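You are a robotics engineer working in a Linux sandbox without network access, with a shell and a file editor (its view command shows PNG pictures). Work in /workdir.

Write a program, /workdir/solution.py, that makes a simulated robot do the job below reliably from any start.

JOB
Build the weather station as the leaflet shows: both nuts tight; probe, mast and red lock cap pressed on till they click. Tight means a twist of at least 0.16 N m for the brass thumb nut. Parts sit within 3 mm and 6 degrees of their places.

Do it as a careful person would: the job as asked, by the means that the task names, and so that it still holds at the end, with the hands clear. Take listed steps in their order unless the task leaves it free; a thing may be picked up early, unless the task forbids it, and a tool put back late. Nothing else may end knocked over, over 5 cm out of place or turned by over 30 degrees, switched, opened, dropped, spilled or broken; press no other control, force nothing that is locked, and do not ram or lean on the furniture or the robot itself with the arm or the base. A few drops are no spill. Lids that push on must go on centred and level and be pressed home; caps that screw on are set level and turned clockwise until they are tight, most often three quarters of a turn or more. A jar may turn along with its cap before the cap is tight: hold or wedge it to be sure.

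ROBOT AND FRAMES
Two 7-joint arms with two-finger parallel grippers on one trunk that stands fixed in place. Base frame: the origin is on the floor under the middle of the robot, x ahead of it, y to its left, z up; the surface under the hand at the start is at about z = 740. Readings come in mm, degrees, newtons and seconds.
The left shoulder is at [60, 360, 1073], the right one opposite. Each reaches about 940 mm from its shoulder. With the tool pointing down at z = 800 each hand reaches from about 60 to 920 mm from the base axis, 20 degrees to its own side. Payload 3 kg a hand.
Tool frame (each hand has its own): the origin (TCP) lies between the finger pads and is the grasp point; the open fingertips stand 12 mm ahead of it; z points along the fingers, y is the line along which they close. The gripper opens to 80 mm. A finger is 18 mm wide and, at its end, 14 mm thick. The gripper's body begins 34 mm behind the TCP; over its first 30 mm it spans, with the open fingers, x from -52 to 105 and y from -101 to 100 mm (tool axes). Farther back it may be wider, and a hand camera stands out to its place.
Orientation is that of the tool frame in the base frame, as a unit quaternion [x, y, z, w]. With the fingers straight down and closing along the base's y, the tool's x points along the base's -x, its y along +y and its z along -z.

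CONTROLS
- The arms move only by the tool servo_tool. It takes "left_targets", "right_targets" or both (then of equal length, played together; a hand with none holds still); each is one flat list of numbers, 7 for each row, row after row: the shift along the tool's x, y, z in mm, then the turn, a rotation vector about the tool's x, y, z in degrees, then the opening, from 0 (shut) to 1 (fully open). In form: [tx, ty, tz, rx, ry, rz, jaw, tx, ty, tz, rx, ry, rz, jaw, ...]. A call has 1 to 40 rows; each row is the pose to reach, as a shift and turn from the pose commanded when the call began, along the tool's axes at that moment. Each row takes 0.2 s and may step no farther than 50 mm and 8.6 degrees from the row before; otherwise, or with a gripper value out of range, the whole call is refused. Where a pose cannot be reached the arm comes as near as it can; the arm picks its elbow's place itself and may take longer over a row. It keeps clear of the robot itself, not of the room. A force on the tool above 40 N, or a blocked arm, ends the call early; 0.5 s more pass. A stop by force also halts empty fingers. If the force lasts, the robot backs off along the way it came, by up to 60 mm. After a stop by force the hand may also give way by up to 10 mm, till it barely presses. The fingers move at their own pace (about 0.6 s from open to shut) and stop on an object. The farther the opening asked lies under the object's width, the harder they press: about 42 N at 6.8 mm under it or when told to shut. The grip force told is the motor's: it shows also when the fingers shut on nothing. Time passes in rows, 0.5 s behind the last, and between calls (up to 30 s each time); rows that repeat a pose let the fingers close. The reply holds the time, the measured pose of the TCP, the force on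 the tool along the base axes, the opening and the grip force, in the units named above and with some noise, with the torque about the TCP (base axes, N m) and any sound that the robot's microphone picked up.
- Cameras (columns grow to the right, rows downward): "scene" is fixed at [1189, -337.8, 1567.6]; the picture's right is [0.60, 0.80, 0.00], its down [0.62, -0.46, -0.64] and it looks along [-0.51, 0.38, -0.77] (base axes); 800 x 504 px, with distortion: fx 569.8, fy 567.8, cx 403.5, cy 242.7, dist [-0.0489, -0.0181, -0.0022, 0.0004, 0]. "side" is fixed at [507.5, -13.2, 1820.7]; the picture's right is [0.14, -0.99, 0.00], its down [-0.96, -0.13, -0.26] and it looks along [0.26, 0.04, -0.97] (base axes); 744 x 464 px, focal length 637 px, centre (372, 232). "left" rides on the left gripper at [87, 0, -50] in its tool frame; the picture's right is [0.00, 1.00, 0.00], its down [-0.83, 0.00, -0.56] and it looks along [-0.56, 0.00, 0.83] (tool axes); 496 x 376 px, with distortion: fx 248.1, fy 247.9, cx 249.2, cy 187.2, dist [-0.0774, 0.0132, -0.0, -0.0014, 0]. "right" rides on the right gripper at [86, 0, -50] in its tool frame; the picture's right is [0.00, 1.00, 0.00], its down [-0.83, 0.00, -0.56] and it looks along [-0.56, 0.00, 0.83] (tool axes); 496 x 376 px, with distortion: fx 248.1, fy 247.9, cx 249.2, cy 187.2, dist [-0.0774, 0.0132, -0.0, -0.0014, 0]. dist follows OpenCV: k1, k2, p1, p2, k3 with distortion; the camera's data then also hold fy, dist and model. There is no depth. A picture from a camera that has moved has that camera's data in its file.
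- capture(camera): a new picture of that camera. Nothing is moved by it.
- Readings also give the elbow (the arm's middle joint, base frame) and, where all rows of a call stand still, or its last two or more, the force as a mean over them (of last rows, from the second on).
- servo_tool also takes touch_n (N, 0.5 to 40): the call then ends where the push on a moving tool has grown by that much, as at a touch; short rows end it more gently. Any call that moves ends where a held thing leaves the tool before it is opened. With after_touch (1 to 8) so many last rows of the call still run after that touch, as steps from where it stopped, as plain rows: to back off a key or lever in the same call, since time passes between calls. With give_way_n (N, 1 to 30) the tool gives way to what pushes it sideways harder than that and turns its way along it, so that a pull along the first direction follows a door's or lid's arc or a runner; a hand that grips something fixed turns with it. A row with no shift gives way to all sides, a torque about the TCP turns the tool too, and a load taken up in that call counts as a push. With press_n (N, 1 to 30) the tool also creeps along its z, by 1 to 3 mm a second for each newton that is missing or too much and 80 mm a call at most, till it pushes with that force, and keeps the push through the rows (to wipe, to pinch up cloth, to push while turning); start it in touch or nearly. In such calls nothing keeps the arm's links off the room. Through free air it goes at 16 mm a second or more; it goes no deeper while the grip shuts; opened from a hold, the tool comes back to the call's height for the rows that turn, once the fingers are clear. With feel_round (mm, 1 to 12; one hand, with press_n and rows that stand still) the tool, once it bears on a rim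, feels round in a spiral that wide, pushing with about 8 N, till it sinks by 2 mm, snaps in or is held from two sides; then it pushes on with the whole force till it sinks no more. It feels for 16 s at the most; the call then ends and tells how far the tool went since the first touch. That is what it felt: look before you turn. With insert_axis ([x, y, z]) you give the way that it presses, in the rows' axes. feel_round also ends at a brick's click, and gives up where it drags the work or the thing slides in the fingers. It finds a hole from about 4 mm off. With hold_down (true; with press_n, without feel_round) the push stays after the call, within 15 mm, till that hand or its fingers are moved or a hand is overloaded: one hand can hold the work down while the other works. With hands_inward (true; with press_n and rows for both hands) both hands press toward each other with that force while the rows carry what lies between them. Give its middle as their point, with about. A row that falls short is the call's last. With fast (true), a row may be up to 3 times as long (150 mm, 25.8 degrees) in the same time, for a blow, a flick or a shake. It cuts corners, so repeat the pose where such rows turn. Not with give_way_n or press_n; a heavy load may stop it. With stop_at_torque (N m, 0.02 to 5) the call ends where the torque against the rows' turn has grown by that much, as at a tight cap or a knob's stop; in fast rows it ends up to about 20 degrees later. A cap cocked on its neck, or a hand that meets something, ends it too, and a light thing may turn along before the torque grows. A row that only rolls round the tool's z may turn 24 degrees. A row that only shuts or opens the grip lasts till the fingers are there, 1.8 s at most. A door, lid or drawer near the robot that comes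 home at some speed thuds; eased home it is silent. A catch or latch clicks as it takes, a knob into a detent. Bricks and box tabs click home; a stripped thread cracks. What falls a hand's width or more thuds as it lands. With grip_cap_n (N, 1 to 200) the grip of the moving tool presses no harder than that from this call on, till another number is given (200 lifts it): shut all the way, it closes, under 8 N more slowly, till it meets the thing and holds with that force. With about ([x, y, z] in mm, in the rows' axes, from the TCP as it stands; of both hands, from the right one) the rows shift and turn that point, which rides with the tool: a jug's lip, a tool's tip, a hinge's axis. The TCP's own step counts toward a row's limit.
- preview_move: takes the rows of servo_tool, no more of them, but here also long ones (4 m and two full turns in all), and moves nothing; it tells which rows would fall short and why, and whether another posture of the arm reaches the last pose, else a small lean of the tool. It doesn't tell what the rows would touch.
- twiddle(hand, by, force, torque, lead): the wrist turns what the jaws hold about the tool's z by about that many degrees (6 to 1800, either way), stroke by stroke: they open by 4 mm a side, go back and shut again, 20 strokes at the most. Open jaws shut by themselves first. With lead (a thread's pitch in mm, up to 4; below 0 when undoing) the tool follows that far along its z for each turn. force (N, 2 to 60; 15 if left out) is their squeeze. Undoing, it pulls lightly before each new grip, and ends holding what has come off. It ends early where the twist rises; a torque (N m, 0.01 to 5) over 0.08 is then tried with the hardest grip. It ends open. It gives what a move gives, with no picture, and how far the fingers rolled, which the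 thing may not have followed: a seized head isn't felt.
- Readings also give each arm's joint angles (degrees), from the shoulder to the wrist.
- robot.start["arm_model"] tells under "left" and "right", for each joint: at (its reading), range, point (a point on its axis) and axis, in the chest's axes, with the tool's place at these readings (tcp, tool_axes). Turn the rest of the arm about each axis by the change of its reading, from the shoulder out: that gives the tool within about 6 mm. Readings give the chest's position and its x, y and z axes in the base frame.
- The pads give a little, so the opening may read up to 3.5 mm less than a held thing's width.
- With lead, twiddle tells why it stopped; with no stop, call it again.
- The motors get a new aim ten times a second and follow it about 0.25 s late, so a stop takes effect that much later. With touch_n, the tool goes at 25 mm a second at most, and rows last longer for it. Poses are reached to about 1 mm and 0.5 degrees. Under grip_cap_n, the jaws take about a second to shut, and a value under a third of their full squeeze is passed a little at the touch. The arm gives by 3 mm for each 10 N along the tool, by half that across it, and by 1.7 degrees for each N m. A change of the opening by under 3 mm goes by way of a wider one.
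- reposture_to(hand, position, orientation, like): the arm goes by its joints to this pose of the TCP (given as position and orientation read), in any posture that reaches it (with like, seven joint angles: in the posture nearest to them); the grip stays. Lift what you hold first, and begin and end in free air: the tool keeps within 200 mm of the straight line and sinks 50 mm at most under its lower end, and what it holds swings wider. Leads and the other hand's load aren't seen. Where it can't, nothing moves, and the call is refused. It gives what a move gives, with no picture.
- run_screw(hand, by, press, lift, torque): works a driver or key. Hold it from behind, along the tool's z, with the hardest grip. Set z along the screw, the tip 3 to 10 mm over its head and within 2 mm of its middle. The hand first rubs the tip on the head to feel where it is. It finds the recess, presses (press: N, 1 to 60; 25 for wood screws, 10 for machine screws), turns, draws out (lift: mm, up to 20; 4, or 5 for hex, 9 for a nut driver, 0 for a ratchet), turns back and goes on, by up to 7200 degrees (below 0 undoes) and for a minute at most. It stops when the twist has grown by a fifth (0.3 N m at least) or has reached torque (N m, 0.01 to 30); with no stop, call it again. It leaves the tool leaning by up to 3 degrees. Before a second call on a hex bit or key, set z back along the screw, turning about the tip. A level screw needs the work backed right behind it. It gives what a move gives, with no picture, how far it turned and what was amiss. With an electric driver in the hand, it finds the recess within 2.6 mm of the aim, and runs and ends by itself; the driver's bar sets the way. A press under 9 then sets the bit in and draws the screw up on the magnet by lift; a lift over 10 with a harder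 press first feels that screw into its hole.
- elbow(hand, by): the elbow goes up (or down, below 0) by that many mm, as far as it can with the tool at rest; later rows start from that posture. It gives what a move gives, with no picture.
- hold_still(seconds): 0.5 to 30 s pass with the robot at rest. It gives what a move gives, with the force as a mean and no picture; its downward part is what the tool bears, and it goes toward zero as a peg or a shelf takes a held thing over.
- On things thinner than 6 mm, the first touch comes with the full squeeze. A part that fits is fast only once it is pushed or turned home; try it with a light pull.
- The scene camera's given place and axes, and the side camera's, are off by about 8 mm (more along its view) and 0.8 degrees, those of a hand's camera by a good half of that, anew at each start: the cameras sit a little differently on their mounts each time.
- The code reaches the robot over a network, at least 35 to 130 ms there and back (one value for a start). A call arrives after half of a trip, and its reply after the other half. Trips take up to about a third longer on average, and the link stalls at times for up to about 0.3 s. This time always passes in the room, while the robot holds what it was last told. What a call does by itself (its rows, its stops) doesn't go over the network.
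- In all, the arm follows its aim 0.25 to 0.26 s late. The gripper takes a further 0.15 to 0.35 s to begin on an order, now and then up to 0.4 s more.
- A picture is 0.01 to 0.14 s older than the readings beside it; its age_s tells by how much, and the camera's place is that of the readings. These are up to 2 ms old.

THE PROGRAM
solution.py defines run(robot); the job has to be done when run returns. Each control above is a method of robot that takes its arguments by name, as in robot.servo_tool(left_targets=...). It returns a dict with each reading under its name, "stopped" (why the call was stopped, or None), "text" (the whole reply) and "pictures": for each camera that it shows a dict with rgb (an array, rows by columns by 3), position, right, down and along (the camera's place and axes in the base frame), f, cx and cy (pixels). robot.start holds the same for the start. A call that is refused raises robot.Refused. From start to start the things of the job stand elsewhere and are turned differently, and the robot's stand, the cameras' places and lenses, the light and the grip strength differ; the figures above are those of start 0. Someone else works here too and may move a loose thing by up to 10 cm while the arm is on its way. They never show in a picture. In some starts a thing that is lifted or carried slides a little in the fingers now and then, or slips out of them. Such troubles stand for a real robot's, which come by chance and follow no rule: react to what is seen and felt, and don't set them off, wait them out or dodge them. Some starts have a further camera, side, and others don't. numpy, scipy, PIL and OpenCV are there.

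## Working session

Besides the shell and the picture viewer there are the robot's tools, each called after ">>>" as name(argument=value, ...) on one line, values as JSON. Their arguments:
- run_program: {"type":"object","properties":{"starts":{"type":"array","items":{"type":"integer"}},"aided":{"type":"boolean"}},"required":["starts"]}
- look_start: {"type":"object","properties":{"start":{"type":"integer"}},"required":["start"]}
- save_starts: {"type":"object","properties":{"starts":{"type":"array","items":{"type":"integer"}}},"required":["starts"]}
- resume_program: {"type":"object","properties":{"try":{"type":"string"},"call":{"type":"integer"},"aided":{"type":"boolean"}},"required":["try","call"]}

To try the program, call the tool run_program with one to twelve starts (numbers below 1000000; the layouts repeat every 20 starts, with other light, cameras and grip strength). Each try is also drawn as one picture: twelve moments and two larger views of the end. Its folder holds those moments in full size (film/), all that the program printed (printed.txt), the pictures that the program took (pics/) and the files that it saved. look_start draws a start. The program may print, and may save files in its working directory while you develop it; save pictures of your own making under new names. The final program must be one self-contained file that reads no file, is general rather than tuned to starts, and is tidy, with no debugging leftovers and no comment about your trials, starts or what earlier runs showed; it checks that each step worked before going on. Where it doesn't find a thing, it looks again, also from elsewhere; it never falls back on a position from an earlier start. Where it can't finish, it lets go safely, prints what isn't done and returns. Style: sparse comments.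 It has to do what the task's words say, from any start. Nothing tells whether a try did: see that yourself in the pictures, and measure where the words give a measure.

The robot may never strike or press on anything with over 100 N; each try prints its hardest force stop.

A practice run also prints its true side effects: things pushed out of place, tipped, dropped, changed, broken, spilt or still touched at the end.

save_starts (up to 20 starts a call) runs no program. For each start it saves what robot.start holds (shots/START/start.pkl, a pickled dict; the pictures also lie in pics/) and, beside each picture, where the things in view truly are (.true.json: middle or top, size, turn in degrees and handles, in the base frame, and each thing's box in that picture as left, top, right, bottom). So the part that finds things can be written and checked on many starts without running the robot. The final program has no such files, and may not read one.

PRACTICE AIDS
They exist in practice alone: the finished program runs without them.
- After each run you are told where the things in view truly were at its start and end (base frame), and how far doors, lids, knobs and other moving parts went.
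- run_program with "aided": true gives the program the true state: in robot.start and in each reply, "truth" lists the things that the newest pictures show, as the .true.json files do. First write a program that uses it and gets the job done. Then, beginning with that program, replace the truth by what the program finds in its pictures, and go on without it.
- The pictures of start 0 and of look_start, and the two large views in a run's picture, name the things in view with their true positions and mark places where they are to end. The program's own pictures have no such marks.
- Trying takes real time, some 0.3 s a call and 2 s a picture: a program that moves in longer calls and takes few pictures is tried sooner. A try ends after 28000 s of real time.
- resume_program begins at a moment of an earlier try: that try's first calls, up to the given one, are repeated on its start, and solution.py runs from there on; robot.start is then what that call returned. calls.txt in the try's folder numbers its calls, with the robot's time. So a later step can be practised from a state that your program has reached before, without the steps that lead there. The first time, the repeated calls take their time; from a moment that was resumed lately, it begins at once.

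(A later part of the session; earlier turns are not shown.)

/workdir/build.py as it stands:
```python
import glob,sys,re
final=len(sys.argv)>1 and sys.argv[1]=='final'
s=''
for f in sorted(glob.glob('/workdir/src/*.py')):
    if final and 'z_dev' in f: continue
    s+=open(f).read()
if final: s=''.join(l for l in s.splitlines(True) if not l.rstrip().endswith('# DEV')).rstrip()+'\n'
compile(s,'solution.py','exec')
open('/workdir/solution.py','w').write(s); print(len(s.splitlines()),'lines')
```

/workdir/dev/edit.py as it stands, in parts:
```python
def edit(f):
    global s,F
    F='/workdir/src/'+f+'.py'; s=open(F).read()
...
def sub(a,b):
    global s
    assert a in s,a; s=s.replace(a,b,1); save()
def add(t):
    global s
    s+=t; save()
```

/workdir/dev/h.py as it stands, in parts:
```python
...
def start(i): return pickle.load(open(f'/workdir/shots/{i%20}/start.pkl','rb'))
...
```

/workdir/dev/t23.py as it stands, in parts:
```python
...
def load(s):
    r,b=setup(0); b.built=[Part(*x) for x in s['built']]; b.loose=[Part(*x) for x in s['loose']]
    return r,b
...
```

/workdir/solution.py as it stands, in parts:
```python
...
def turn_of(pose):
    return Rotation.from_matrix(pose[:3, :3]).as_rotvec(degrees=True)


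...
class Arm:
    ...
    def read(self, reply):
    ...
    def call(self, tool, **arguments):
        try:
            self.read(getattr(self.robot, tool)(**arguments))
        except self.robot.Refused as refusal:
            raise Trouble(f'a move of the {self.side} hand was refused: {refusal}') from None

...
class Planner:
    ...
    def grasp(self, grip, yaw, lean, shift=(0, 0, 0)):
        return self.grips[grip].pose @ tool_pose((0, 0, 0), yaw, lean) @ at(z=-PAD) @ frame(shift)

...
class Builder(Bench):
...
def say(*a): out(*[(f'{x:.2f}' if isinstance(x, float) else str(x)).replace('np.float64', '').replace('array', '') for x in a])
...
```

```bash
cd /workdir; cat src/g_build.py src/z_dev.py
```

```text
# ---------------------------------------------------------------- the job

LOUVRE_PITCH = 17.0
STACK_BASE = 30.0
THREAD = 6.0        # how far a nut runs down, at 1 mm a turn


def is_seated(part, seat):
    offset = inv(seat) @ part.pose
    return (norm(offset[:3, 3]) < 2.8 and tilt_of(offset) < 7
            and (part.kind not in PERIOD or abs(wrap(yaw_of(offset), PERIOD[part.kind])) < 7))


class Builder(Bench):
    def close_on(self, grasp, part):
        arm = grasp.arm
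        arm.grip(0)
        if not -grasp.slack < arm.opening - grasp.width < 2:
            raise Trouble(f'the {part.kind} is not between the fingers')
        hold, planned = inv(arm.pose) @ part.pose, inv(grasp.pose)
        hold[:3, :3], hold[1, 3] = planned[:3, :3], planned[1, 3]
        arm.load, arm.hold, arm.width = part, hold, arm.opening
        say('hold', hold[:3, 3], 'planned', planned[:3, 3])  # DEV

    def pick(self, grasp, part):
        arm = grasp.arm
        out = way_out(part.pose @ grasp.pose)
        self.make_way_for(arm)
        self.travel(arm, nudged(part.pose @ grasp.pose, 45 * out), min(grasp.width + grasp.spare, 80))
        if not self.track([arm.look()], [part], 9):
            raise Trouble(f'the {part.kind} is not where it was')
        goal = part.pose @ grasp.pose
        if not arm.approach(goal, touch_n=8) and arm.pose[2, 3] > goal[2, 3] + 2:
            raise Trouble(f'the fingers met something above the {part.kind}')
        arm.trim(goal, 1.0)
        self.close_on(grasp, part)
        if not arm.shift(30 * UP, step=10):
            raise Trouble(f'the {part.kind} did not come up')

    def put_down(self, arm, pose):
        self.make_way_for(arm)
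        self.travel(arm, nudged(pose, 25 * UP) @ inv(arm.hold))
        self.check_hold(arm, arm.look())
        arm.settle(nudged(pose, 15 * UP) @ inv(arm.hold))
        arm.approach(nudged(pose, -UP) @ inv(arm.hold), step=5, touch_n=3)
        if arm.load.kind in HOLDERS and arm.load.position[2] > pose[2, 3] + 4:
            arm.feel_in(8)
        arm.let_go()
        arm.shift(45 * UP)

    def free_hands(self, home=None):
        """Puts down what is held, where it came from if it is still turned that way, and opens the fingers."""
        for arm in self.arms:
            if arm.load:
                arm.grip(0)
                if home is None or arm.load.pose[:3, 2] @ home[:3, 2] < 0.9 or not arm.reaches(home @ inv(arm.hold)):
                    home = next(free_spots(arm.load, Grasp(arm, inv(arm.hold), arm.width), self.room([arm.load])), None)
                if home is None:
                    raise Stuck(f'there is no room to put the {arm.load.kind} down')
                self.put_down(arm, home)
            elif arm.jaw == 0:
                arm.let_go()

    def check_hold(self, arm, view):
        """Measures how the load sits in the fingers: as it was gripped, slid down, or swung about the pads."""
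        part, pads = arm.load, view.tool @ frame((0, 0, PAD), (90, 0, 0))
        closing = pads[:3, 2]
        sight, down = unit(across(part.middle - view.eye, closing)), unit(across(-UP, closing))
        swing = np.r_[np.radians(np.cross(closing, part.position - pads[:3, 3])), closing]
        slides, swings = np.arange(0, 10, 0.5), np.arange(-60, 61)
        lopsided = abs(np.cross(part.middle - pads[:3, 3], closing)[2]) > 10
        trials = []
        for doubt, way, shifts, turns in ((0, np.cross(closing, sight), np.arange(-1.5, 2, 0.5), (0,)),
                                          (0.03, down, (-0.4, 0, 0.4), swings) if lopsided else (0.04, down, slides, (0,)),
                                          (0.14, down, slides, range(-24, 25, 2))):
            part.pose = view.tool @ arm.hold
            hunt([view], [part], box(shifts, (-0.5, 0, 0.5), (0,)) @ [way, closing, UP], yaws=turns, pivot=pads)
            body = Body([part], [*np.c_[[sight * 0.3, way, closing * 0.4], np.zeros((3, 3))], swing * (len(turns) > 1)])
            fit([view], [body])
            score = likeness([view], [part], by_colour=False) or 0
            trials.append((score - doubt, nudged(part.pose, -0.3 * body.travel[0] * sight)))   # range is not measured
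        score, pose = max(trials, key=lambda trial: trial[0])
        say('check_hold', [round(t[0], 2) for t in trials], (inv(view.tool) @ pose - arm.hold)[:3, 3], turn_of(inv(view.tool) @ pose @ inv(arm.hold)))  # DEV
        if score > 0.2:
            arm.hold = inv(view.tool) @ pose
        part.pose = view.tool @ arm.hold

    def pass_on(self, plan, part):
        giver, taker = plan.take.arm, plan.put.arm
        self.travel(giver, plan.meeting @ plan.take.pose)
        self.check_hold(giver, giver.look())
        stand_off = part.pose @ plan.put.pose @ at(z=-STAND_OFF)
        self.travel(taker, stand_off, plan.put.width + OPEN_WIDE)
        view, fingers = taker.look(), hand_parts(giver.pose, giver.opening)[1:]
        hunt([view], [part], lattice(4) @ view.pose[:3, :3].T, fingers)
        fit([view], [Body([part], FREE * [1, 1, 1, 1.5, 1.5, 1.5])], fingers)
        say('passing', likeness([view], [part], fingers), (inv(giver.pose @ giver.hold) @ part.pose)[:3, 3], turn_of(inv(giver.pose @ giver.hold) @ part.pose))  # DEV
        goal = part.pose @ plan.put.pose
        try:
            if not taker.approach(goal, touch_n=6):
                raise Trouble('the hands did not meet as planned')
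            taker.trim(goal, 1.0)
            self.close_on(plan.put, part)
        except Trouble:
            taker.grip(plan.put.width + OPEN_WIDE)
            taker.move(stand_off)
            raise
        giver.load = None
        giver.grip(plan.take.width + OPEN_WIDE)
        giver.move(giver.aim @ at(z=-STAND_OFF), step=20)
        self.make_way_for(taker)

    def lower(self, arm, seat):
        """Lets the load down on the seat, feeling for the way in where it catches; True once it is home."""
        part = arm.load
        clicking = part.kind in CLICKING

        def height():
            say('height', round(part.position[2] - seat[2, 3], 1), 'off', part.position[:2] - seat[:2, 3], arm.clicked)  # DEV
            return part.position[2] - seat[2, 3]

        arm.clicked = False
        for _ in range(4):
            arm.shift((-0.5 - height()) * UP, step=5, touch_n=4)
            if height() > 1.5:
                arm.feel_in(20 if clicking else 8)
            if height() < 1.5 or arm.clicked:
                break
        if clicking and height() < 3.5:
            for force in (20, 28):
                if not arm.clicked:
                    arm.push(force)
            if not arm.clicked:
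                arm.clicked = not arm.shift(6 * UP, step=2, touch_n=3)      # unheard, but it holds against a pull
        return arm.clicked and height() < 6 if clicking else height() < 1.5

    def insert(self, plan, seat, entry):
        """Brings the load over seat() and fits it; entry is the height at which the two first meet."""
        arm, part = plan.put.arm, plan.put.arm.load

        def over(height):
            return nudged(levelled(seat()), height * UP)

        for attempt in range(4):
            self.travel(arm, arm.drawn_in(over(entry + 22) @ inv(arm.hold)))
            view = arm.look()
            self.check_hold(arm, view)
            if not self.track_station([view], steady=not attempt):
                self.find_station(arm)
                continue
            first, last = (over(height) @ inv(arm.hold) for height in (entry + 3, plan.release))
            if not (arm.reaches(first) and self.room([part]).allows(arm, last, arm.opening, -1, -1)):
                break
            arm.settle(first)
            if self.lower(arm, over(plan.release)):
                return
            if not arm.shift((over(entry + 15)[2, 3] - part.position[2]) * UP, step=5, touch_n=8):
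                arm.let_go()        # jammed; pulling harder would take the station apart
                arm.shift(45 * UP)
                break
            if attempt == 1:
                self.find_station(arm)
        raise Trouble(f'the {part.kind} does not go on')

    def square_rotor(self, arm):
        """Turns the rotor, by the cup just fitted, back in line with the foot."""
        rotor = [part for part in self.built if part.kind in ROTOR]
        axis, error = at(*rotor[0].position), wrap(yaw_of(arm.load.pose) - yaw_of(self.built[0].pose), 120)
        turns = [axis @ at(yaw=-error * s) @ inv(axis) for s in np.linspace(0, 1, int(abs(error) / 4) + 2)[1:]]
        room = self.room([arm.load, *rotor])
        if abs(error) > 3 and all(arm.reaches(turn @ arm.aim) and room.allows(arm, turn @ arm.aim, 20, 3) for turn in turns):
            arm.follow([turn @ arm.aim for turn in turns + turns[-1:]])
            for part in rotor:
                part.pose = turns[-1] @ part.pose

    def confirm(self, arm, part, seat):
        """Whether a picture shows the part, just let go, sitting on seat()."""
        arm.shift(50 * UP, step=20, pause=2)
        views = [arm.look()]
        for _ in range(2):
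            part.pose = seat()
            self.track_station(views, added=[part])
            things = self.things([part])
            fit(views, [Body([part], np.diag([1, 1, 0.7, 1, 1, 2 * (part.kind in PERIOD)]))], things)
            score = likeness(views, [part], things) or 0
            say('placed', part.kind, round(score, 2), (inv(seat()) @ part.pose)[:3, 3], round(tilt_of(part.pose), 1), round(yaw_of(inv(seat()) @ part.pose), 1))  # DEV
            if score > 0.65 * SURE[part.kind] and is_seated(part, seat()):
                return True
            if len(views) == 1:
                views = self.views_of(part.middle, 150, arm)
        return False

    def choose(self, kind, seats, whim):
        """The nearest part of the kind that there is a plan for, else a plan to move one out of its corner."""
        parts = sorted((part for part in self.loose if part.kind == kind),
                       key=lambda part: (tilt_of(part.pose) > 20, norm((part.position - seats[0][:3, 3])[:2])))
        planners = [Planner(self.arms, part, seats, self.room(), self.room([part]), whim) for part in parts]
        for planner, method in itertools.product(planners, (Planner.plan, Planner.aside)):
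            say('\n=== plan', kind, planner.part.position, round(tilt_of(planner.part.pose)), method.__name__)  # DEV
            plan = method(planner)
            if plan:
                return planner.part, plan
        raise Stuck(f'there is no way to grip the {kind}')

    def mount(self, kind, base, places, entry):
        """Fits a part of the kind on one of the places of base, picking up after any mishap; returns the part."""
        def seats():
            return [base.pose @ place for place in places]

        def seat():
            return base.pose @ chosen

        part = home = None
        self.left.clicked = self.right.clicked = False
        for failures in range(10):
            try:
                if part:
                    self.free_hands(home)
                    self.search(part, home, seats, entry)
                    fast = kind not in CLICKING or self.left.clicked or self.right.clicked
                    if fast and any(is_seated(part, pose) for pose in seats()):
                        break
                part, plan = self.choose(kind, [levelled(pose) for pose in seats()], failures)
                home, chosen = part.pose, levelled(inv(base.pose) @ plan.place)
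                self.pick(plan.take, part)
                if not plan.put:
                    home = plan.place
                    self.put_down(plan.take.arm, home)
                    continue
                if plan.meeting is not None:
                    self.pass_on(plan, part)
                self.insert(plan, seat, entry)
                if kind == 'cup':
                    self.square_rotor(plan.put.arm)
                plan.put.arm.let_go()
                if self.confirm(plan.put.arm, part, seat):
                    break
                if kind in CLICKING:        # the click vouches for it where the pictures do not
                    part.pose = seat()
                    break
            except Trouble as trouble:
                print('Trying again:', trouble)
                say('TROUBLE', trouble)  # DEV
        else:
            raise Stuck(f'the {kind} could not be fitted')
        if kind != 'cup':
            part.pose = levelled(part.pose)
        self.loose.remove(part)
        self.built.append(part)
        return part

    def tighten(self, nut):
        """Runs the nut down with a light grip, then turns it with a hard one until it resists well over 0.16 N m."""
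        arm = self.left
        down = self.last('roof').position[2] + 12

        def stroke_start():
            pose = tool_pose(nut.position + (GRIPS['nut'][0].pose[2, 3] + PAD) * UP)
            return pose @ at(yaw=-120 - arm.twist(pose))

        self.make_way_for(arm)
        self.travel(arm, nudged(stroke_start(), 45 * UP), 30)
        if not self.track_station([arm.look()]):
            raise Trouble('the station is not where it was')
        running, torque, stops = True, 0.25, 0
        for stroke in range(30):
            if not arm.approach(stroke_start(), **({} if stroke else {'touch_n': 6})):
                raise Trouble('the fingers did not get round the nut')
            arm.grip(19 if running else 0)
            if not 18 < arm.opening < 24:
                raise Trouble('the nut is not between the fingers')
            if running:
                running = arm.roll(238, stop_at_torque=0.1, give_way_n=1.5)
            elif not arm.roll(50, 2, stop_at_torque=torque):
                stops += 'torque' in arm.stopped
            else:       # the fingers slid before they reached the torque, or the nut is not down yet
                torque, running = max(torque - 0.03, 0.175), abs(arm.moment[2]) < 0.06
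            turned = arm.twist(arm.pose) + 120
            say('stroke', stroke, turned, running, torque, stops)  # DEV
            shift = (arm.pose[:3, 3] - nut.position) * [0.4, 0.4, 0]
            for part in self.built:
                part.pose = nudged(part.pose, shift)
            nut.pose = at_height(nut.pose, max(nut.position[2] - turned / 360, down))
            arm.grip(30)
            if stops == 2:
                break
            arm.roll(-120 - arm.twist(arm.aim))
        else:
            raise Stuck('a nut does not come tight')
        rod = at(min(RODS, key=lambda x: norm(moved(self.built[0].pose, np.array([x, 0, 0])) - nut.position)))
        if not self.confirm(arm, nut, lambda: at_height(self.built[0].pose @ rod, down)):
            raise Trouble('a nut is not down on the roof')

    def draw_foot_near(self):
        """Slides the foot towards the robot, so that a hand pointing straight down reaches both rods."""
        arm, foot = self.left, self.built[0]
        grasp, far_rod = tool_pose((-SPAN, 0, ROD_TOP - 22), 90), tool_pose((SPAN, 0, ROD_TOP), 90)
        self.make_way_for(arm)
        self.travel(arm, nudged(foot.pose @ grasp, 55 * UP), 30)
        if not self.track_station([arm.look()]):
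            raise Trouble('the foot is not where it was')
        room, distance = self.room([foot]), 0
        while (arm.stretch(at(-distance) @ foot.pose @ far_rod) > (660 if distance < 30 else 700 if distance < 42 else 712)
               and room.for_part(foot, at(-distance, 0, 9) @ foot.pose) > 8):
            distance += 2
        if not arm.approach(foot.pose @ grasp, touch_n=8):
            raise Trouble('the fingers met something above the foot')
        arm.grip(0)
        arm.shift(10 * UP, step=4)
        arm.shift((-distance, 0, 0), step=8)
        arm.shift(-10 * UP, step=3, pause=2)
        arm.grip(30)
        foot.pose = nudged(foot.pose, (-distance, 0, 0))
        arm.shift(55 * UP, step=20, pause=3)
        if not self.track([arm.look()], self.built, 10):
            self.find_station(arm)

    def persist(self, step, *arguments):
        for tries_left in (2, 1, 0):
            try:
                return step(*arguments)
            except Trouble as trouble:
                if not tries_left:
                    raise
                print('Trying again:', trouble)
                say('TROUBLE', trouble)  # DEV
                self.free_hands()
                if self.built:
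                    self.find_station(self.left)

    def build(self):
        """Does the job, and yields the name of each step once it is done."""
        self.persist(self.survey)
        self.persist(self.draw_foot_near)
        foot = self.built[0]
        self.mount('probe', foot, [at(z=28)], 12)
        yield 'probe'
        for i, kind in enumerate(['plate'] * 5 + ['roof']):
            height = STACK_BASE + i * LOUVRE_PITCH
            self.mount(kind, foot, [at(z=height)], ROD_TOP - height)
            yield kind
        for x in RODS:
            self.persist(self.tighten, self.mount('nut', foot, [at(x, 0, height + 12 + THREAD)], 6))
            yield 'nut'
        mast = self.mount('mast', self.last('roof'), [at(z=12)], 10)
        yield 'mast'
        self.mount('bearing', mast, [at(z=41.5)], 28.5)
        yield 'bearing'
        hub = self.mount('hub', mast, [at(z=48.5, yaw=yaw_of(foot.pose) - yaw_of(mast.pose))], 21.5)
        yield 'hub'
        sockets = [at(yaw=angle) @ at(SOCKET_RADIUS, 0, 12) for angle in THIRDS]
        while sockets:
            cup = self.mount('cup', hub, sockets, 10)
            sockets = [socket for socket in sockets if apart(hub.pose @ socket, cup.pose) > 60]
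            yield 'cup'
        self.mount('cap', hub, [at(z=12.5)], 9)
        yield 'cap'

    def stand_clear(self):
        for step in [self.free_hands] * 2 + [functools.partial(self.travel, arm, arm.rest) for arm in self.arms]:
            try:
                step()
            except (Trouble, Stuck) as trouble:
                print('While standing clear:', trouble)


def run(robot):
    builder = Builder(robot)
    to_do = collections.Counter(COUNT) - collections.Counter(['foot'])
    try:
        for kind in builder.build():
            to_do[kind] -= 1
            say('DONE', kind)  # DEV
    except (Trouble, Stuck) as trouble:
        print('Stopped:', trouble)
    builder.stand_clear()
    left = ', '.join(f'{count} x {kind}' for kind, count in to_do.items() if count)
    print(f'Not done: {left}' if left else 'The weather station is built.')


# DEVBLOCK
np.set_printoptions(precision=2, suppress=True, linewidth=250)
LOG = []
def out(*a):
    if not BUILDER or not hasattr(BUILDER[0].left.robot, 'capture'): return print(*a)
    if not LOG: LOG.append(open('log.txt', 'w'))
    print(*a, file=LOG[0], flush=True)
def say(*a): out(*[(f'{x:.2f}' if isinstance(x, float) else str(x)).replace('np.float64', '').replace('array', '') for x in a])
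def log(arm, tag, goal, n, options):
    r = arm.reply
    extra = [l for l in r['text'].split('\n') if not l.startswith(('left_', 'right_', 'chest', 'time_s', 'left joints', 'right joints'))]
    extra = [e.split(';')[0].replace('the force on the tool changed by as much as was asked', 'TOUCH').replace('stopped in row ', '#').replace('it sank and bears again, or is held from two sides', 'SANK').replace('the %s tool went since the first touch' % arm.side, 'went').replace(' (%s hand)' % arm.side, '') if tag != 'twiddle' else e for e in extra]
    extra = [e for e in extra if not e.startswith("stops so far")]
    extra = [e for e in extra if not e.startswith(('held still', 'the force is'))]
    o = ' '.join(f'{k[:5]}={v}' for k, v in options.items() if k != 'insert_axis')
    f1 = lambda v: '[' + ' '.join(f'{x:.1f}' for x in v) + ']'
    out(f"  {r['time_s']:.1f} {arm.side[0]} {n} {o} {f1(arm.pose[:3, 3])} e{f1(arm.pose[:3, 3] - goal[:3, 3])} r{norm(turn_of(inv(goal) @ arm.pose)):.1f} F{f1(arm.force)} Mz{arm.moment[2]:.2f} op{arm.opening} el{arm.elbow[1]:.0f}", *extra)
KEPT = []
def keep(arm, view, drift, reply):
    KEPT.append(1)
    say('  pic', len(KEPT), arm.side, 'drift', drift)
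    if BUILDER:
        import pickle
        b = BUILDER[0]
        pickle.dump(dict(truth=reply.get('truth'), side=arm.side, fix=arm.camera.fix, mount=arm.camera.mount, grey=arm.camera.grey, opening=arm.opening, mat=b.mat, given=view.given, built=[(p.kind, p.pose) for p in b.built], loose=[(p.kind, p.pose) for p in b.loose], holders=[([k for k in HOLDERS if HOLDERS[k] is p.shape][0], p.pose) for p in b.holders], load=arm.load and (arm.load.kind, arm.hold)), open(f'state{len(KEPT):03d}.pkl', 'wb'))
BUILDER = []
_init = Builder.__init__
def _init2(self, robot):
    _init(self, robot); BUILDER.append(self)
Builder.__init__ = _init2
```

```bash
cd /workdir/dev; cat t23.py; echo ------; cat t17.py; echo ------; cat fake.py; echo -----; cat t9.py; echo ----; cat x_drops.py; echo ----; cat edit.py
```

```text
from fake import *
import h
h.say=lambda *a:0
def scenes():
    "room state before each kind's last part is fitted"
    f='/workdir/dev/scenes.pkl'
    if os.path.exists(f): return pickle.load(open(f,'rb'))
    r,b=setup(0); r.check=False; mount=b.mount; out=[]
    def rec(kind,base,places,entry):
        s=dict(kind=kind,built=[(p.kind,p.pose) for p in b.built],seats=[base.pose@p for p in places],entry=entry); before=[(p,p.pose) for p in b.loose]
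        q=mount(kind,base,places,entry); s['home']=[T for p,T in before if p is q][0]; s['loose']=[(p.kind,T) for p,T in before if p is not q]; out.append(s); return q
    b.mount=rec
    for k in b.build(): pass
    pickle.dump(out,open(f,'wb')); return out
def load(s):
    r,b=setup(0); b.built=[Part(*x) for x in s['built']]; b.loose=[Part(*x) for x in s['loose']]
    return r,b
def sample(b,s,rng,sd=45):
    kind=s['kind']; rests=resting_poses(kind); k=rng.integers(len(rests)); part=Part(kind,np.eye(4))
    while True:
        u=rng.uniform(); xy=(s['home'][:2,3]*u+b.built[0].position[:2]*(1-u))+rng.normal(0,sd,2)
        part.pose=at(*xy,0,rng.uniform(0,360))@rests[k]; part.pose=nudged(part.pose,np.r_[xy-part.middle[:2],0])
        part.pose=nudged(part.pose,-clearance(b.board,part)*UP); part.pose=tidy_pose(part)
        if not overlaps(part,b.things([part])) and b.room([part]).for_part(part,nudged(part.pose,.5*UP))>0.2 and xy[0]<915 and xy[0]>580: return k,part
if __name__=='__main__':
    S=scenes(); N=int(sys.argv[2]); fails=[]
    for i in map(int,sys.argv[1].split(',')):
        s=S[i]; r,b=load(s); rng=np.random.default_rng(i); t=time.time(); bad=[]
        for n in range(N):
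            k,part=sample(b,s,rng); b.loose.append(part)
            P=Planner(b.arms,part,s['seats'],b.room(),b.room([part]))
            if not next(P.any_grasps(),None) and not P.direct(3): bad.append((int(k),*(part.middle[:2]-b.built[0].position[:2]).round().astype(int).tolist())); fails.append((i,part.pose))
            b.loose.remove(part)
        print(i,s['kind'],len(bad),'of',N,bad,round(time.time()-t),flush=True)
    pickle.dump(fails,open(f'/tmp/fails{sys.argv[1]}.pkl','wb'))
------
from fake import *
import h
msgs=[]
h.say=lambda *a: msgs.append(' '.join(f'{x:.0f}' if isinstance(x,float) else str(x) for x in a)) if a[0] in('direct','TROUBLE','handover','aside') else 0
h.hunt=h.fit=h.likeness=lambda *a,**k:0
kinds=sys.argv[1].split(','); N=int(sys.argv[2]); rng=np.random.default_rng(int(sys.argv[3]) if len(sys.argv)>3 else 0)
r,b=setup(0); r.check=False
class V: pose=np.eye(4)
for a in b.arms: a.look=lambda:V
b.search=lambda *a:0
mount=b.mount; done=set()
def test(kind,base,places,entry):
    if kind in kinds and kind not in done:
        done.add(kind)
        part=min((p for p in b.loose if p.kind==kind),key=lambda p:norm(p.position-base.position)); home=part.pose
        others=[p for p in b.loose if p.kind==kind and p is not part]
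        for p in others: b.loose.remove(p); b.holders.append(p)
        for n in range(N):
            rests=resting_poses(kind); k=n%len(rests)
            while True:
                s=rng.uniform(); xy=(home[:2,3]*s+b.built[0].position[:2]*(1-s))+rng.normal(0,45,2)
                part.pose=at(*xy,749,rng.uniform(0,360))@rests[k]; part.pose=tidy_pose(part)
                if not overlaps(part,b.things([part])) and b.room([part]).for_part(part,nudged(part.pose,.5*UP))>0.2 and xy[0]<890 and xy[0]>615: break
            t=time.time(); r.check=True; r.worst=(99,''); r.unreach=0; msgs.clear(); p0=part.middle
            try:
                mount(kind,base,places,entry); q=b.built.pop(); b.loose.append(q)
            except Stuck as e: msgs.append('STUCK '+str(e)); b.left.load=b.right.load=None
            print(kind,k,p0[:2].round(),[m for i,m in enumerate(msgs) if i+1==len(msgs) or not msgs[i+1].startswith('aside')][:3],'worst',r.worst[0],r.worst[-1],'unreach',r.unreach,'cpu',round(time.time()-t),flush=True)
            r.check=False
        part.pose=home
        for p in others: b.loose.append(p); b.holders.remove(p)
        if done==set(kinds): sys.exit()
    return mount(kind,base,places,entry)
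b.mount=test
for k in b.build(): pass
------
from h import *
class Fake:
    class Refused(Exception): pass
    def __init__(s,i):
        s.start=start(i); s.T={}; s.op={}; s.t=0; s.worst=(99,''); s.rows=0
        for h in ('left','right'):
            T=frame(s.start[h+'_position']); T[:3,:3]=Rotation.from_quat(s.start[h+'_orientation']).as_matrix(); s.T[h]=T; s.op[h]=80
    def reply(s,stopped=None,text=''):
        r=dict(stopped=stopped,text=text,time_s=s.t)
        for h in s.T:
            r.update({h+'_position':s.T[h][:3,3],h+'_orientation':Rotation.from_matrix(s.T[h][:3,:3]).as_quat(),h+'_ft_force':[0,0,0],h+'_moment':[0,0,0],h+'_opening':s.op[h],h+'_elbow':[100,360*(1 if h=='left' else -1),1400]})
        return r
    def elbow(s,**k): return s.reply()
    def servo_tool(s,left_targets=None,right_targets=None,**o):
        h='left' if left_targets else 'right'; R=np.reshape(left_targets or right_targets,(-1,7)); T0=s.T[h]; prev=np.eye(4); arm=getattr(s.b,h)
        for r in R:
            F=frame(r[:3],r[3:6]); d=inv(prev)@F; prev=F; tn=turn_of(d)
            assert norm(d[:3,3])<=50 and (norm(tn)<=8.6 or (norm(tn[:2])<.01 and norm(tn)<=24)),(r,d)
            s.T[h]=T0@F; s.t+=.2
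            if not arm.reaches(s.T[h]): s.unreach+=1
            if s.check and len(R)>5 and not o:
                room=s.b.room([arm.load]); c=min(room.for_palm(arm,s.T[h]),room.for_fingers(s.T[h],s.op[h]),room.for_part(arm.load,s.T[h]@arm.hold) if arm.load else 99)
                s.worst=min(s.worst,(round(c,1),h,s.T[h][:3,3].round().tolist()))
        s.t+=.6; j=R[-1,6]*80
        s.op[h]=max(j,s.width[h]) if j<20 else j
        if 'stop_at_torque' in o:
            s.strokes+=1
            if s.strokes>16: return s.reply('the torque grew')
        return s.reply(None,'heard: snap' if 'press_n' in o or o.get('touch_n',0)>15 else '')
def setup(i,quiet=True):
    global say,log
    r=Fake(i); b=Builder(r); r.b=b; r.width={'left':0,'right':0}; r.strokes=0; r.unreach=0; r.check=True; P=kit_parts(i)
    b.built=[P[0]]; b.loose=P[1:]; b.holders=[holder_of(p) for p in P if p.kind in HOLDERS]; b.back=max(p.cloud()[:,0].max() for p in P)+60; b.board=P[0].pose@at(0,-35)
    b.survey=lambda:0; b.track=lambda *a,**k:True; b.track_station=lambda *a,**k:True; b.check_hold=lambda *a:0
    def confirm(arm,part,seat): arm.shift(50*UP,step=20); part.pose=seat(); r.strokes=0; r.width['left']=22; return True
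    b.confirm=confirm
    c=b.close_on
    def close_on(g,p): r.width[g.arm.side]=g.width; c(g,p)
    b.close_on=close_on
    for a in b.arms: a.look=lambda:None
    return r,b
import h as _h
_h.log=lambda *a:0
-----
from fake import *
import h
msgs=[]
h.say=lambda *a: msgs.append(' '.join(f'{x:.0f}' if isinstance(x,float) else str(x) for x in a)) if a[0] in('direct','TROUBLE','handover','aside') else 0
for i in map(int,sys.argv[1].split(',')):
    r,b=setup(i); t=time.time(); t0=0; x0=b.built[0].position.copy()
    for kind in b.build():
        if len(sys.argv)>2 or r.worst[0]<3 or r.unreach: print('  ',kind,msgs,'sim',round(r.t-t0),'worst',r.worst,'unreach',r.unreach)
        msgs.clear(); t0=r.t; r.worst=(99,''); r.unreach=0
    b.stand_clear(); print(i,'sim',round(r.t),'cpu',round(time.time()-t),'drawn',b.built[0].position-x0)
----

def _drops(self):
    import pickle
    self.survey(); self.draw_foot_near()
    foot = self.built[0]
    rng = np.random.default_rng(int(abs(self.left.robot.start['left_position'][0]) * 10))
    O = at(*foot.position, yaw_of(foot.pose))
    jobs = [('cup', at(z=186), 10)] * 3 + [('hub', at(z=174), 21), ('cap', at(z=187), 9), ('bearing', at(z=167), 28), ('mast', at(z=126), 10), ('probe', at(z=28), 12),
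            ('nut', at(42, 0, 133), 6), ('nut', at(-42, 0, 133), 6)] + [('plate', at(z=98), 41)] * 4
    n = 0
    for kind, place, entry in jobs:
        part = min((p for p in self.loose if p.kind == kind), key=lambda p: norm(p.position - foot.position))
        say('\n=== plan', kind, part.position)
        try:
            plan = Planner(self.arms, part, [O @ place], self.room(), self.room([part])).direct(self.arms)
            if not plan: raise Trouble('no plan')
            arm = plan.take.arm
            self.pick(plan.take, part)
            goal = nudged(plan.place, (entry + 22) * UP) @ inv(arm.hold)
            a = nudged(arm.aim, (max(goal[2, 3], 925) - arm.aim[2, 3]) * UP); b = nudged(goal, (a[2, 3] - goal[2, 3]) * UP)
            poses = arm.line(arm.aim, a, 30) + arm.line(a, b, 30)
            k = int(rng.integers(1, len(poses) - (0 if kind == 'plate' else 1)))
            rows = []
            for i, pose in enumerate(poses[:k + 3]):
                r = inv(arm.aim) @ pose
                rows += [*r[:3, 3], *turn_of(r), 0 if i < k - 2 else min(1, (plan.take.width + 25) / 80)]
            arm.read(arm.robot.servo_tool(**{arm.side + '_targets': rows})); arm.aim = poses[:k + 3][-1]; arm.jaw = 80
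            spot = poses[k][:3, 3]
            arm.load = None; self.loose.remove(part)
            arm.rest_a_moment(2)
            first = len(KEPT) + 1
            for yaw in (0, -70, 50):
                self.view_of(arm, np.r_[spot[:2], self.mat], yaw * arm.sign, 0, 230)
            r = arm.robot.capture(camera='scene')
            pickle.dump(dict(kind=kind, spot=spot, pics=list(range(first, len(KEPT) + 1)), truth=arm.reply.get('truth'), scene=r.get('truth'), origin=part.pose), open(f'drop{n:02d}.pkl', 'wb')); n += 1
            say('DROP', kind, spot)
        except Trouble as t:
            say('TROUBLE', t)
            for arm in self.arms:
                arm.load = None; arm.grip(60); arm.shift(40 * UP)
            if part in self.loose: self.loose.remove(part)
Builder.build = _drops
----
def edit(f):
    global s,F
    F='/workdir/src/'+f+'.py'; s=open(F).read()
def save(): open(F,'w').write(s)
def cut(a,b,new):
    global s
    i=s.index(a); j=s.index(b,i) if b else len(s); s=s[:i]+new+s[j:]; save()
def sub(a,b):
    global s
    assert a in s,a; s=s.replace(a,b,1); save()
def add(t):
    global s
    s+=t; save()
```

View /workdir/start0/pics/000_scene.png

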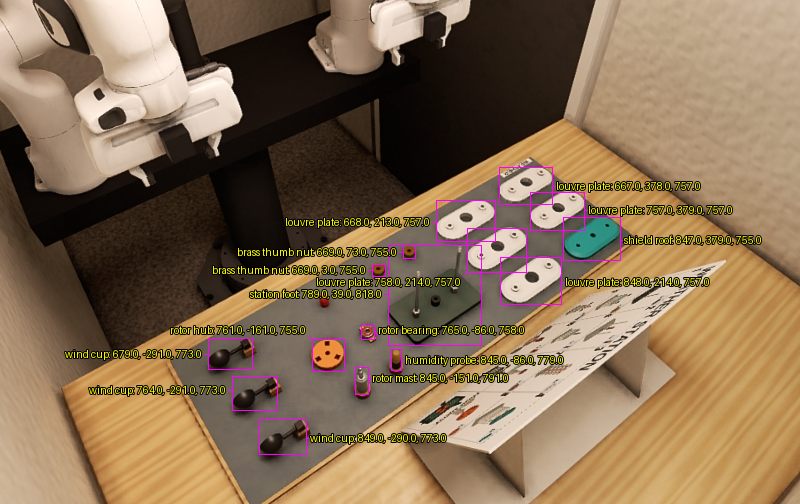

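```bash
cd /workdir; python3 build.py; cd dev; (timeout 550 python3 -u t23.py 0,10,12,7 30 > /tmp/o1.txt 2>&1 &) ; timeout 550 python3 -u t23.py 3,9,11,15 30 > /tmp/o2.txt 2>&1; cat /tmp/o1.txt /tmp/o2.txt
```

```text
2006 lines
0 probe 6 of 30 [(0, 64, -33), (0, 118, -11), (0, 157, -129), (0, 123, -117), (0, 68, -68), (0, 143, -157)] 129
10 bearing 6 of 30 [(1, 70, -9), (1, 59, -26), (0, 65, -18), (0, 4, -100), (0, 5, -91), (1, -18, -83)] 155
12 cup 1 of 30 [(1, 82, -85)] 88
3 plate 1 of 30 [(1, 123, 54)] 90
9 mast 4 of 30 [(1, 77, -9), (0, 114, -37), (1, 54, 11), (1, 89, -22)] 163
11 hub 2 of 30 [(0, 95, -9), (0, 121, -54)] 43
15 cap 2 of 30 [(0, 71, 27), (1, -57, -32)] 137
```

```bash
cd /workdir; for f in runs/02[0-3]*/log.txt runs/01[5-9]*/log.txt; do if grep -q "slipped" $f; then echo "## $f"; grep -B3 "TROUBLE.*slipped" $f | grep -v "^  pic\|^--" | cut -c1-170 | grep -v "^hold\|^track" | tail -12; fi; done 2>/dev/null | head -90
```

```text
## runs/021_start2/log.txt
  205.0 l 4  [844.7 216.7 794.9] e[0.3 0.6 -0.4] r0.2 F[0.2 0.0 -0.4] Mz0.00 op57.0 el318
  209.7 l 19  [754.3 41.1 927.2] e[-0.4 0.4 1.1] r0.1 F[0.0 -0.3 -0.7] Mz0.02 op3.6 el258 #19: the held thing left the tool
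TROUBLE the plate slipped out of the fingers
  771.6 r 4  [754.2 -160.8 794.7] e[0.3 -0.1 -0.1] r0.1 F[1.0 -0.9 0.0] Mz-0.01 op50.9 el-299
  773.9 r 29  [754.2 -137.3 845.4] e[-3.7 -174.3 -137.7] r4.8 F[-0.2 0.4 -0.2] Mz0.00 op0.0 el-292 #7: the held thing left the tool
TROUBLE the hub slipped out of the fingers
## runs/021_start5/log.txt
  189.8 l 4  [668.8 204.1 794.0] e[-0.8 -0.6 0.5] r0.6 F[-0.9 -0.6 -0.3] Mz-0.02 op57.0 el336
  191.9 l 20  [692.9 157.5 820.8] e[-62.8 124.1 -104.1] r2.2 F[-0.3 -0.7 0.3] Mz0.02 op0.0 el318 #7: the held thing left the tool
TROUBLE the plate slipped out of the fingers
  364.8 l 4  [847.4 369.9 794.3] e[-0.2 -1.6 1.0] r0.2 F[-0.4 -0.1 -1.1] Mz-0.01 op57.3 el370
  370.6 l 25  [754.4 32.5 925.3] e[-1.2 -0.0 0.2] r0.5 F[-0.3 -0.2 -0.3] Mz-0.01 op0.0 el252 #25: the held thing left the tool
TROUBLE the roof slipped out of the fingers
## runs/023_start10/log.txt
  242.2 l 4  [664.8 235.2 792.1] e[0.3 0.0 -0.4] r0.7 F[0.0 -0.3 -0.6] Mz-0.01 op56.7 el302
  245.1 l 8  [699.2 170.0 841.2] e[0.2 -0.8 0.7] r0.5 F[0.1 0.1 0.6] Mz-0.03 op3.4 el286 #8: the held thing left the tool
TROUBLE the plate slipped out of the fingers
## runs/023_start18/log.txt
  842.7 r 4  [742.3 -158.5 794.3] e[-0.8 -0.1 1.0] r0.2 F[-1.0 0.5 0.7] Mz0.01 op51.1 el-299
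  845.7 r 8  [743.2 -128.3 853.3] e[-0.7 -1.5 -0.1] r0.3 F[0.7 0.2 -0.1] Mz-0.01 op0.2 el-291 #8: the held thing left the tool
TROUBLE the hub slipped out of the fingers
  908.5 r 4  [745.3 -137.8 793.3] e[0.6 0.7 1.3] r0.3 F[0.4 -0.1 1.2] Mz-0.02 op50.6 el-299
  911.1 r 8  [744.3 -94.4 876.3] e[-1.3 -0.9 -0.0] r0.2 F[0.4 -0.2 -0.8] Mz0.00 op50.6 el-291
  913.8 r 8  [748.3 -30.1 923.1] e[1.7 -1.4 -1.2] r0.2 F[0.1 -0.4 -0.3] Mz0.02 op0.0 el-262 heard: thud #8: the held thing left the tool
TROUBLE the hub slipped out of the fingers
## runs/023_start2/log.txt
  347.5 l 3  [758.3 45.4 904.8] e[-0.4 0.1 -0.5] r0.2 F[0.9 -0.1 -0.7] Mz-0.01 op57.0 el239
height 25.90 off [-0.37 -0.07] False
  349.4 l 6 touch=4 [758.5 45.0 888.1] e[-0.2 -0.3 9.2] r0.2 F[-0.2 0.7 3.2] Mz0.01 op37.6 el237 #6: TOUCH
TROUBLE the roof slipped out of the fingers
  949.7 r 3  [827.5 -201.1 812.2] e[1.0 -0.8 -1.1] r0.6 F[0.8 0.1 -0.7] Mz0.01 op11.3 el-252
  950.9 r 0 elbow=0.15 [827.0 -200.8 812.6] e[0.5 -0.5 -0.7] r0.7 F[-0.1 -0.4 0.1] Mz-0.03 op11.3 el-271 right hand out of reach, approached as far as the arm can: row 1
  953.4 r 8  [807.8 -114.0 892.3] e[0.5 0.5 -0.2] r0.6 F[0.4 1.0 -0.8] Mz-0.01 op0.2 el-255
TROUBLE the cup slipped out of the fingers
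## runs/023_start30/log.txt
  715.1 r 4  [836.8 -129.1 834.8] e[-0.3 -1.4 -0.7] r0.3 F[0.8 0.0 0.8] Mz-0.01 op16.7 el-289
  717.6 r 8  [799.9 -48.5 884.8] e[-2.0 0.3 1.5] r0.4 F[0.3 0.0 0.2] Mz0.02 op16.7 el-264
  719.7 r 8  [791.3 -25.3 943.0] e[4.5 -10.5 -12.3] r0.8 F[-0.2 0.8 0.5] Mz0.01 op0.0 el-257 heard: thud #8: the held thing left the tool
TROUBLE the mast slipped out of the fingers
```

```bash
cd /workdir; python3 - <<'E'
exec(open('dev/edit.py').read())
edit('g_build')
sub("""        while sockets:
            cup""","""        while sockets:
            sockets.sort(key=lambda socket: (hub.pose @ socket)[:2, 3] @ (0.3, -1))     # the right hand's side last
            cup""")
E
cat > dev/x_slip.py <<'E'

ODDS = {'probe': 0.5, 'plate': 0.12, 'roof': 0.25, 'nut': 0.3, 'mast': 0.5, 'bearing': 0.4, 'hub': 0.3, 'cup': 0.3, 'cap': 0.6}
_follow, _close_on = Arm.follow, Builder.close_on
def _close2(self, grasp, part):
    _close_on(self, grasp, part)
    if not hasattr(self, 'rng'):
        self.rng = np.random.default_rng(int(abs(self.left.robot.start['left_position'][0]) * 10 + abs(self.left.robot.start['right_position'][1]) * 1000)); self.dropped = set()
    grasp.arm.drop_in = None
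    if self.rng.uniform() < ODDS[part.kind] and id(part) not in self.dropped:
        grasp.arm.drop_in = int(self.rng.integers(3, 26)); self.dropped.add(id(part))
def _follow2(self, poses, jaw=None, **options):
    if self.load and getattr(self, 'drop_in', None) is not None and not options and jaw is None and poses:
        k = self.drop_in
        if k < len(poses) + 1:
            self.drop_in = None
            poses = (poses + poses[-1:] * 4)[:k + 3]
            rows = []
            for i, pose in enumerate(poses):
                r = inv(self.aim) @ pose
                rows += [*r[:3, 3], *turn_of(r), 0 if i < k - 1 else min(1, (self.width + 9) / 80)]
            kind = self.load.kind
            self.call('servo_tool', **{self.side + '_targets': rows}); self.aim = poses[-1]
            say('DROP', kind, poses[k][:3, 3])
            self.call('hold_still', seconds=0.5)
            return _follow(self, [self.aim] * 6, 0)
        self.drop_in -= len(poses)
    return _follow(self, poses, jaw, **options)
Arm.follow, Builder.close_on = _follow2, _close2
E
python3 build.py; cd dev; timeout 300 python3 -u t9.py 0; cd ..; cat dev/x_slip.py >> solution.py; cp -r src src_024
```

```text
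2007 lines
0 sim 600 cpu 44 drawn [-32.  -0.   0.]
```

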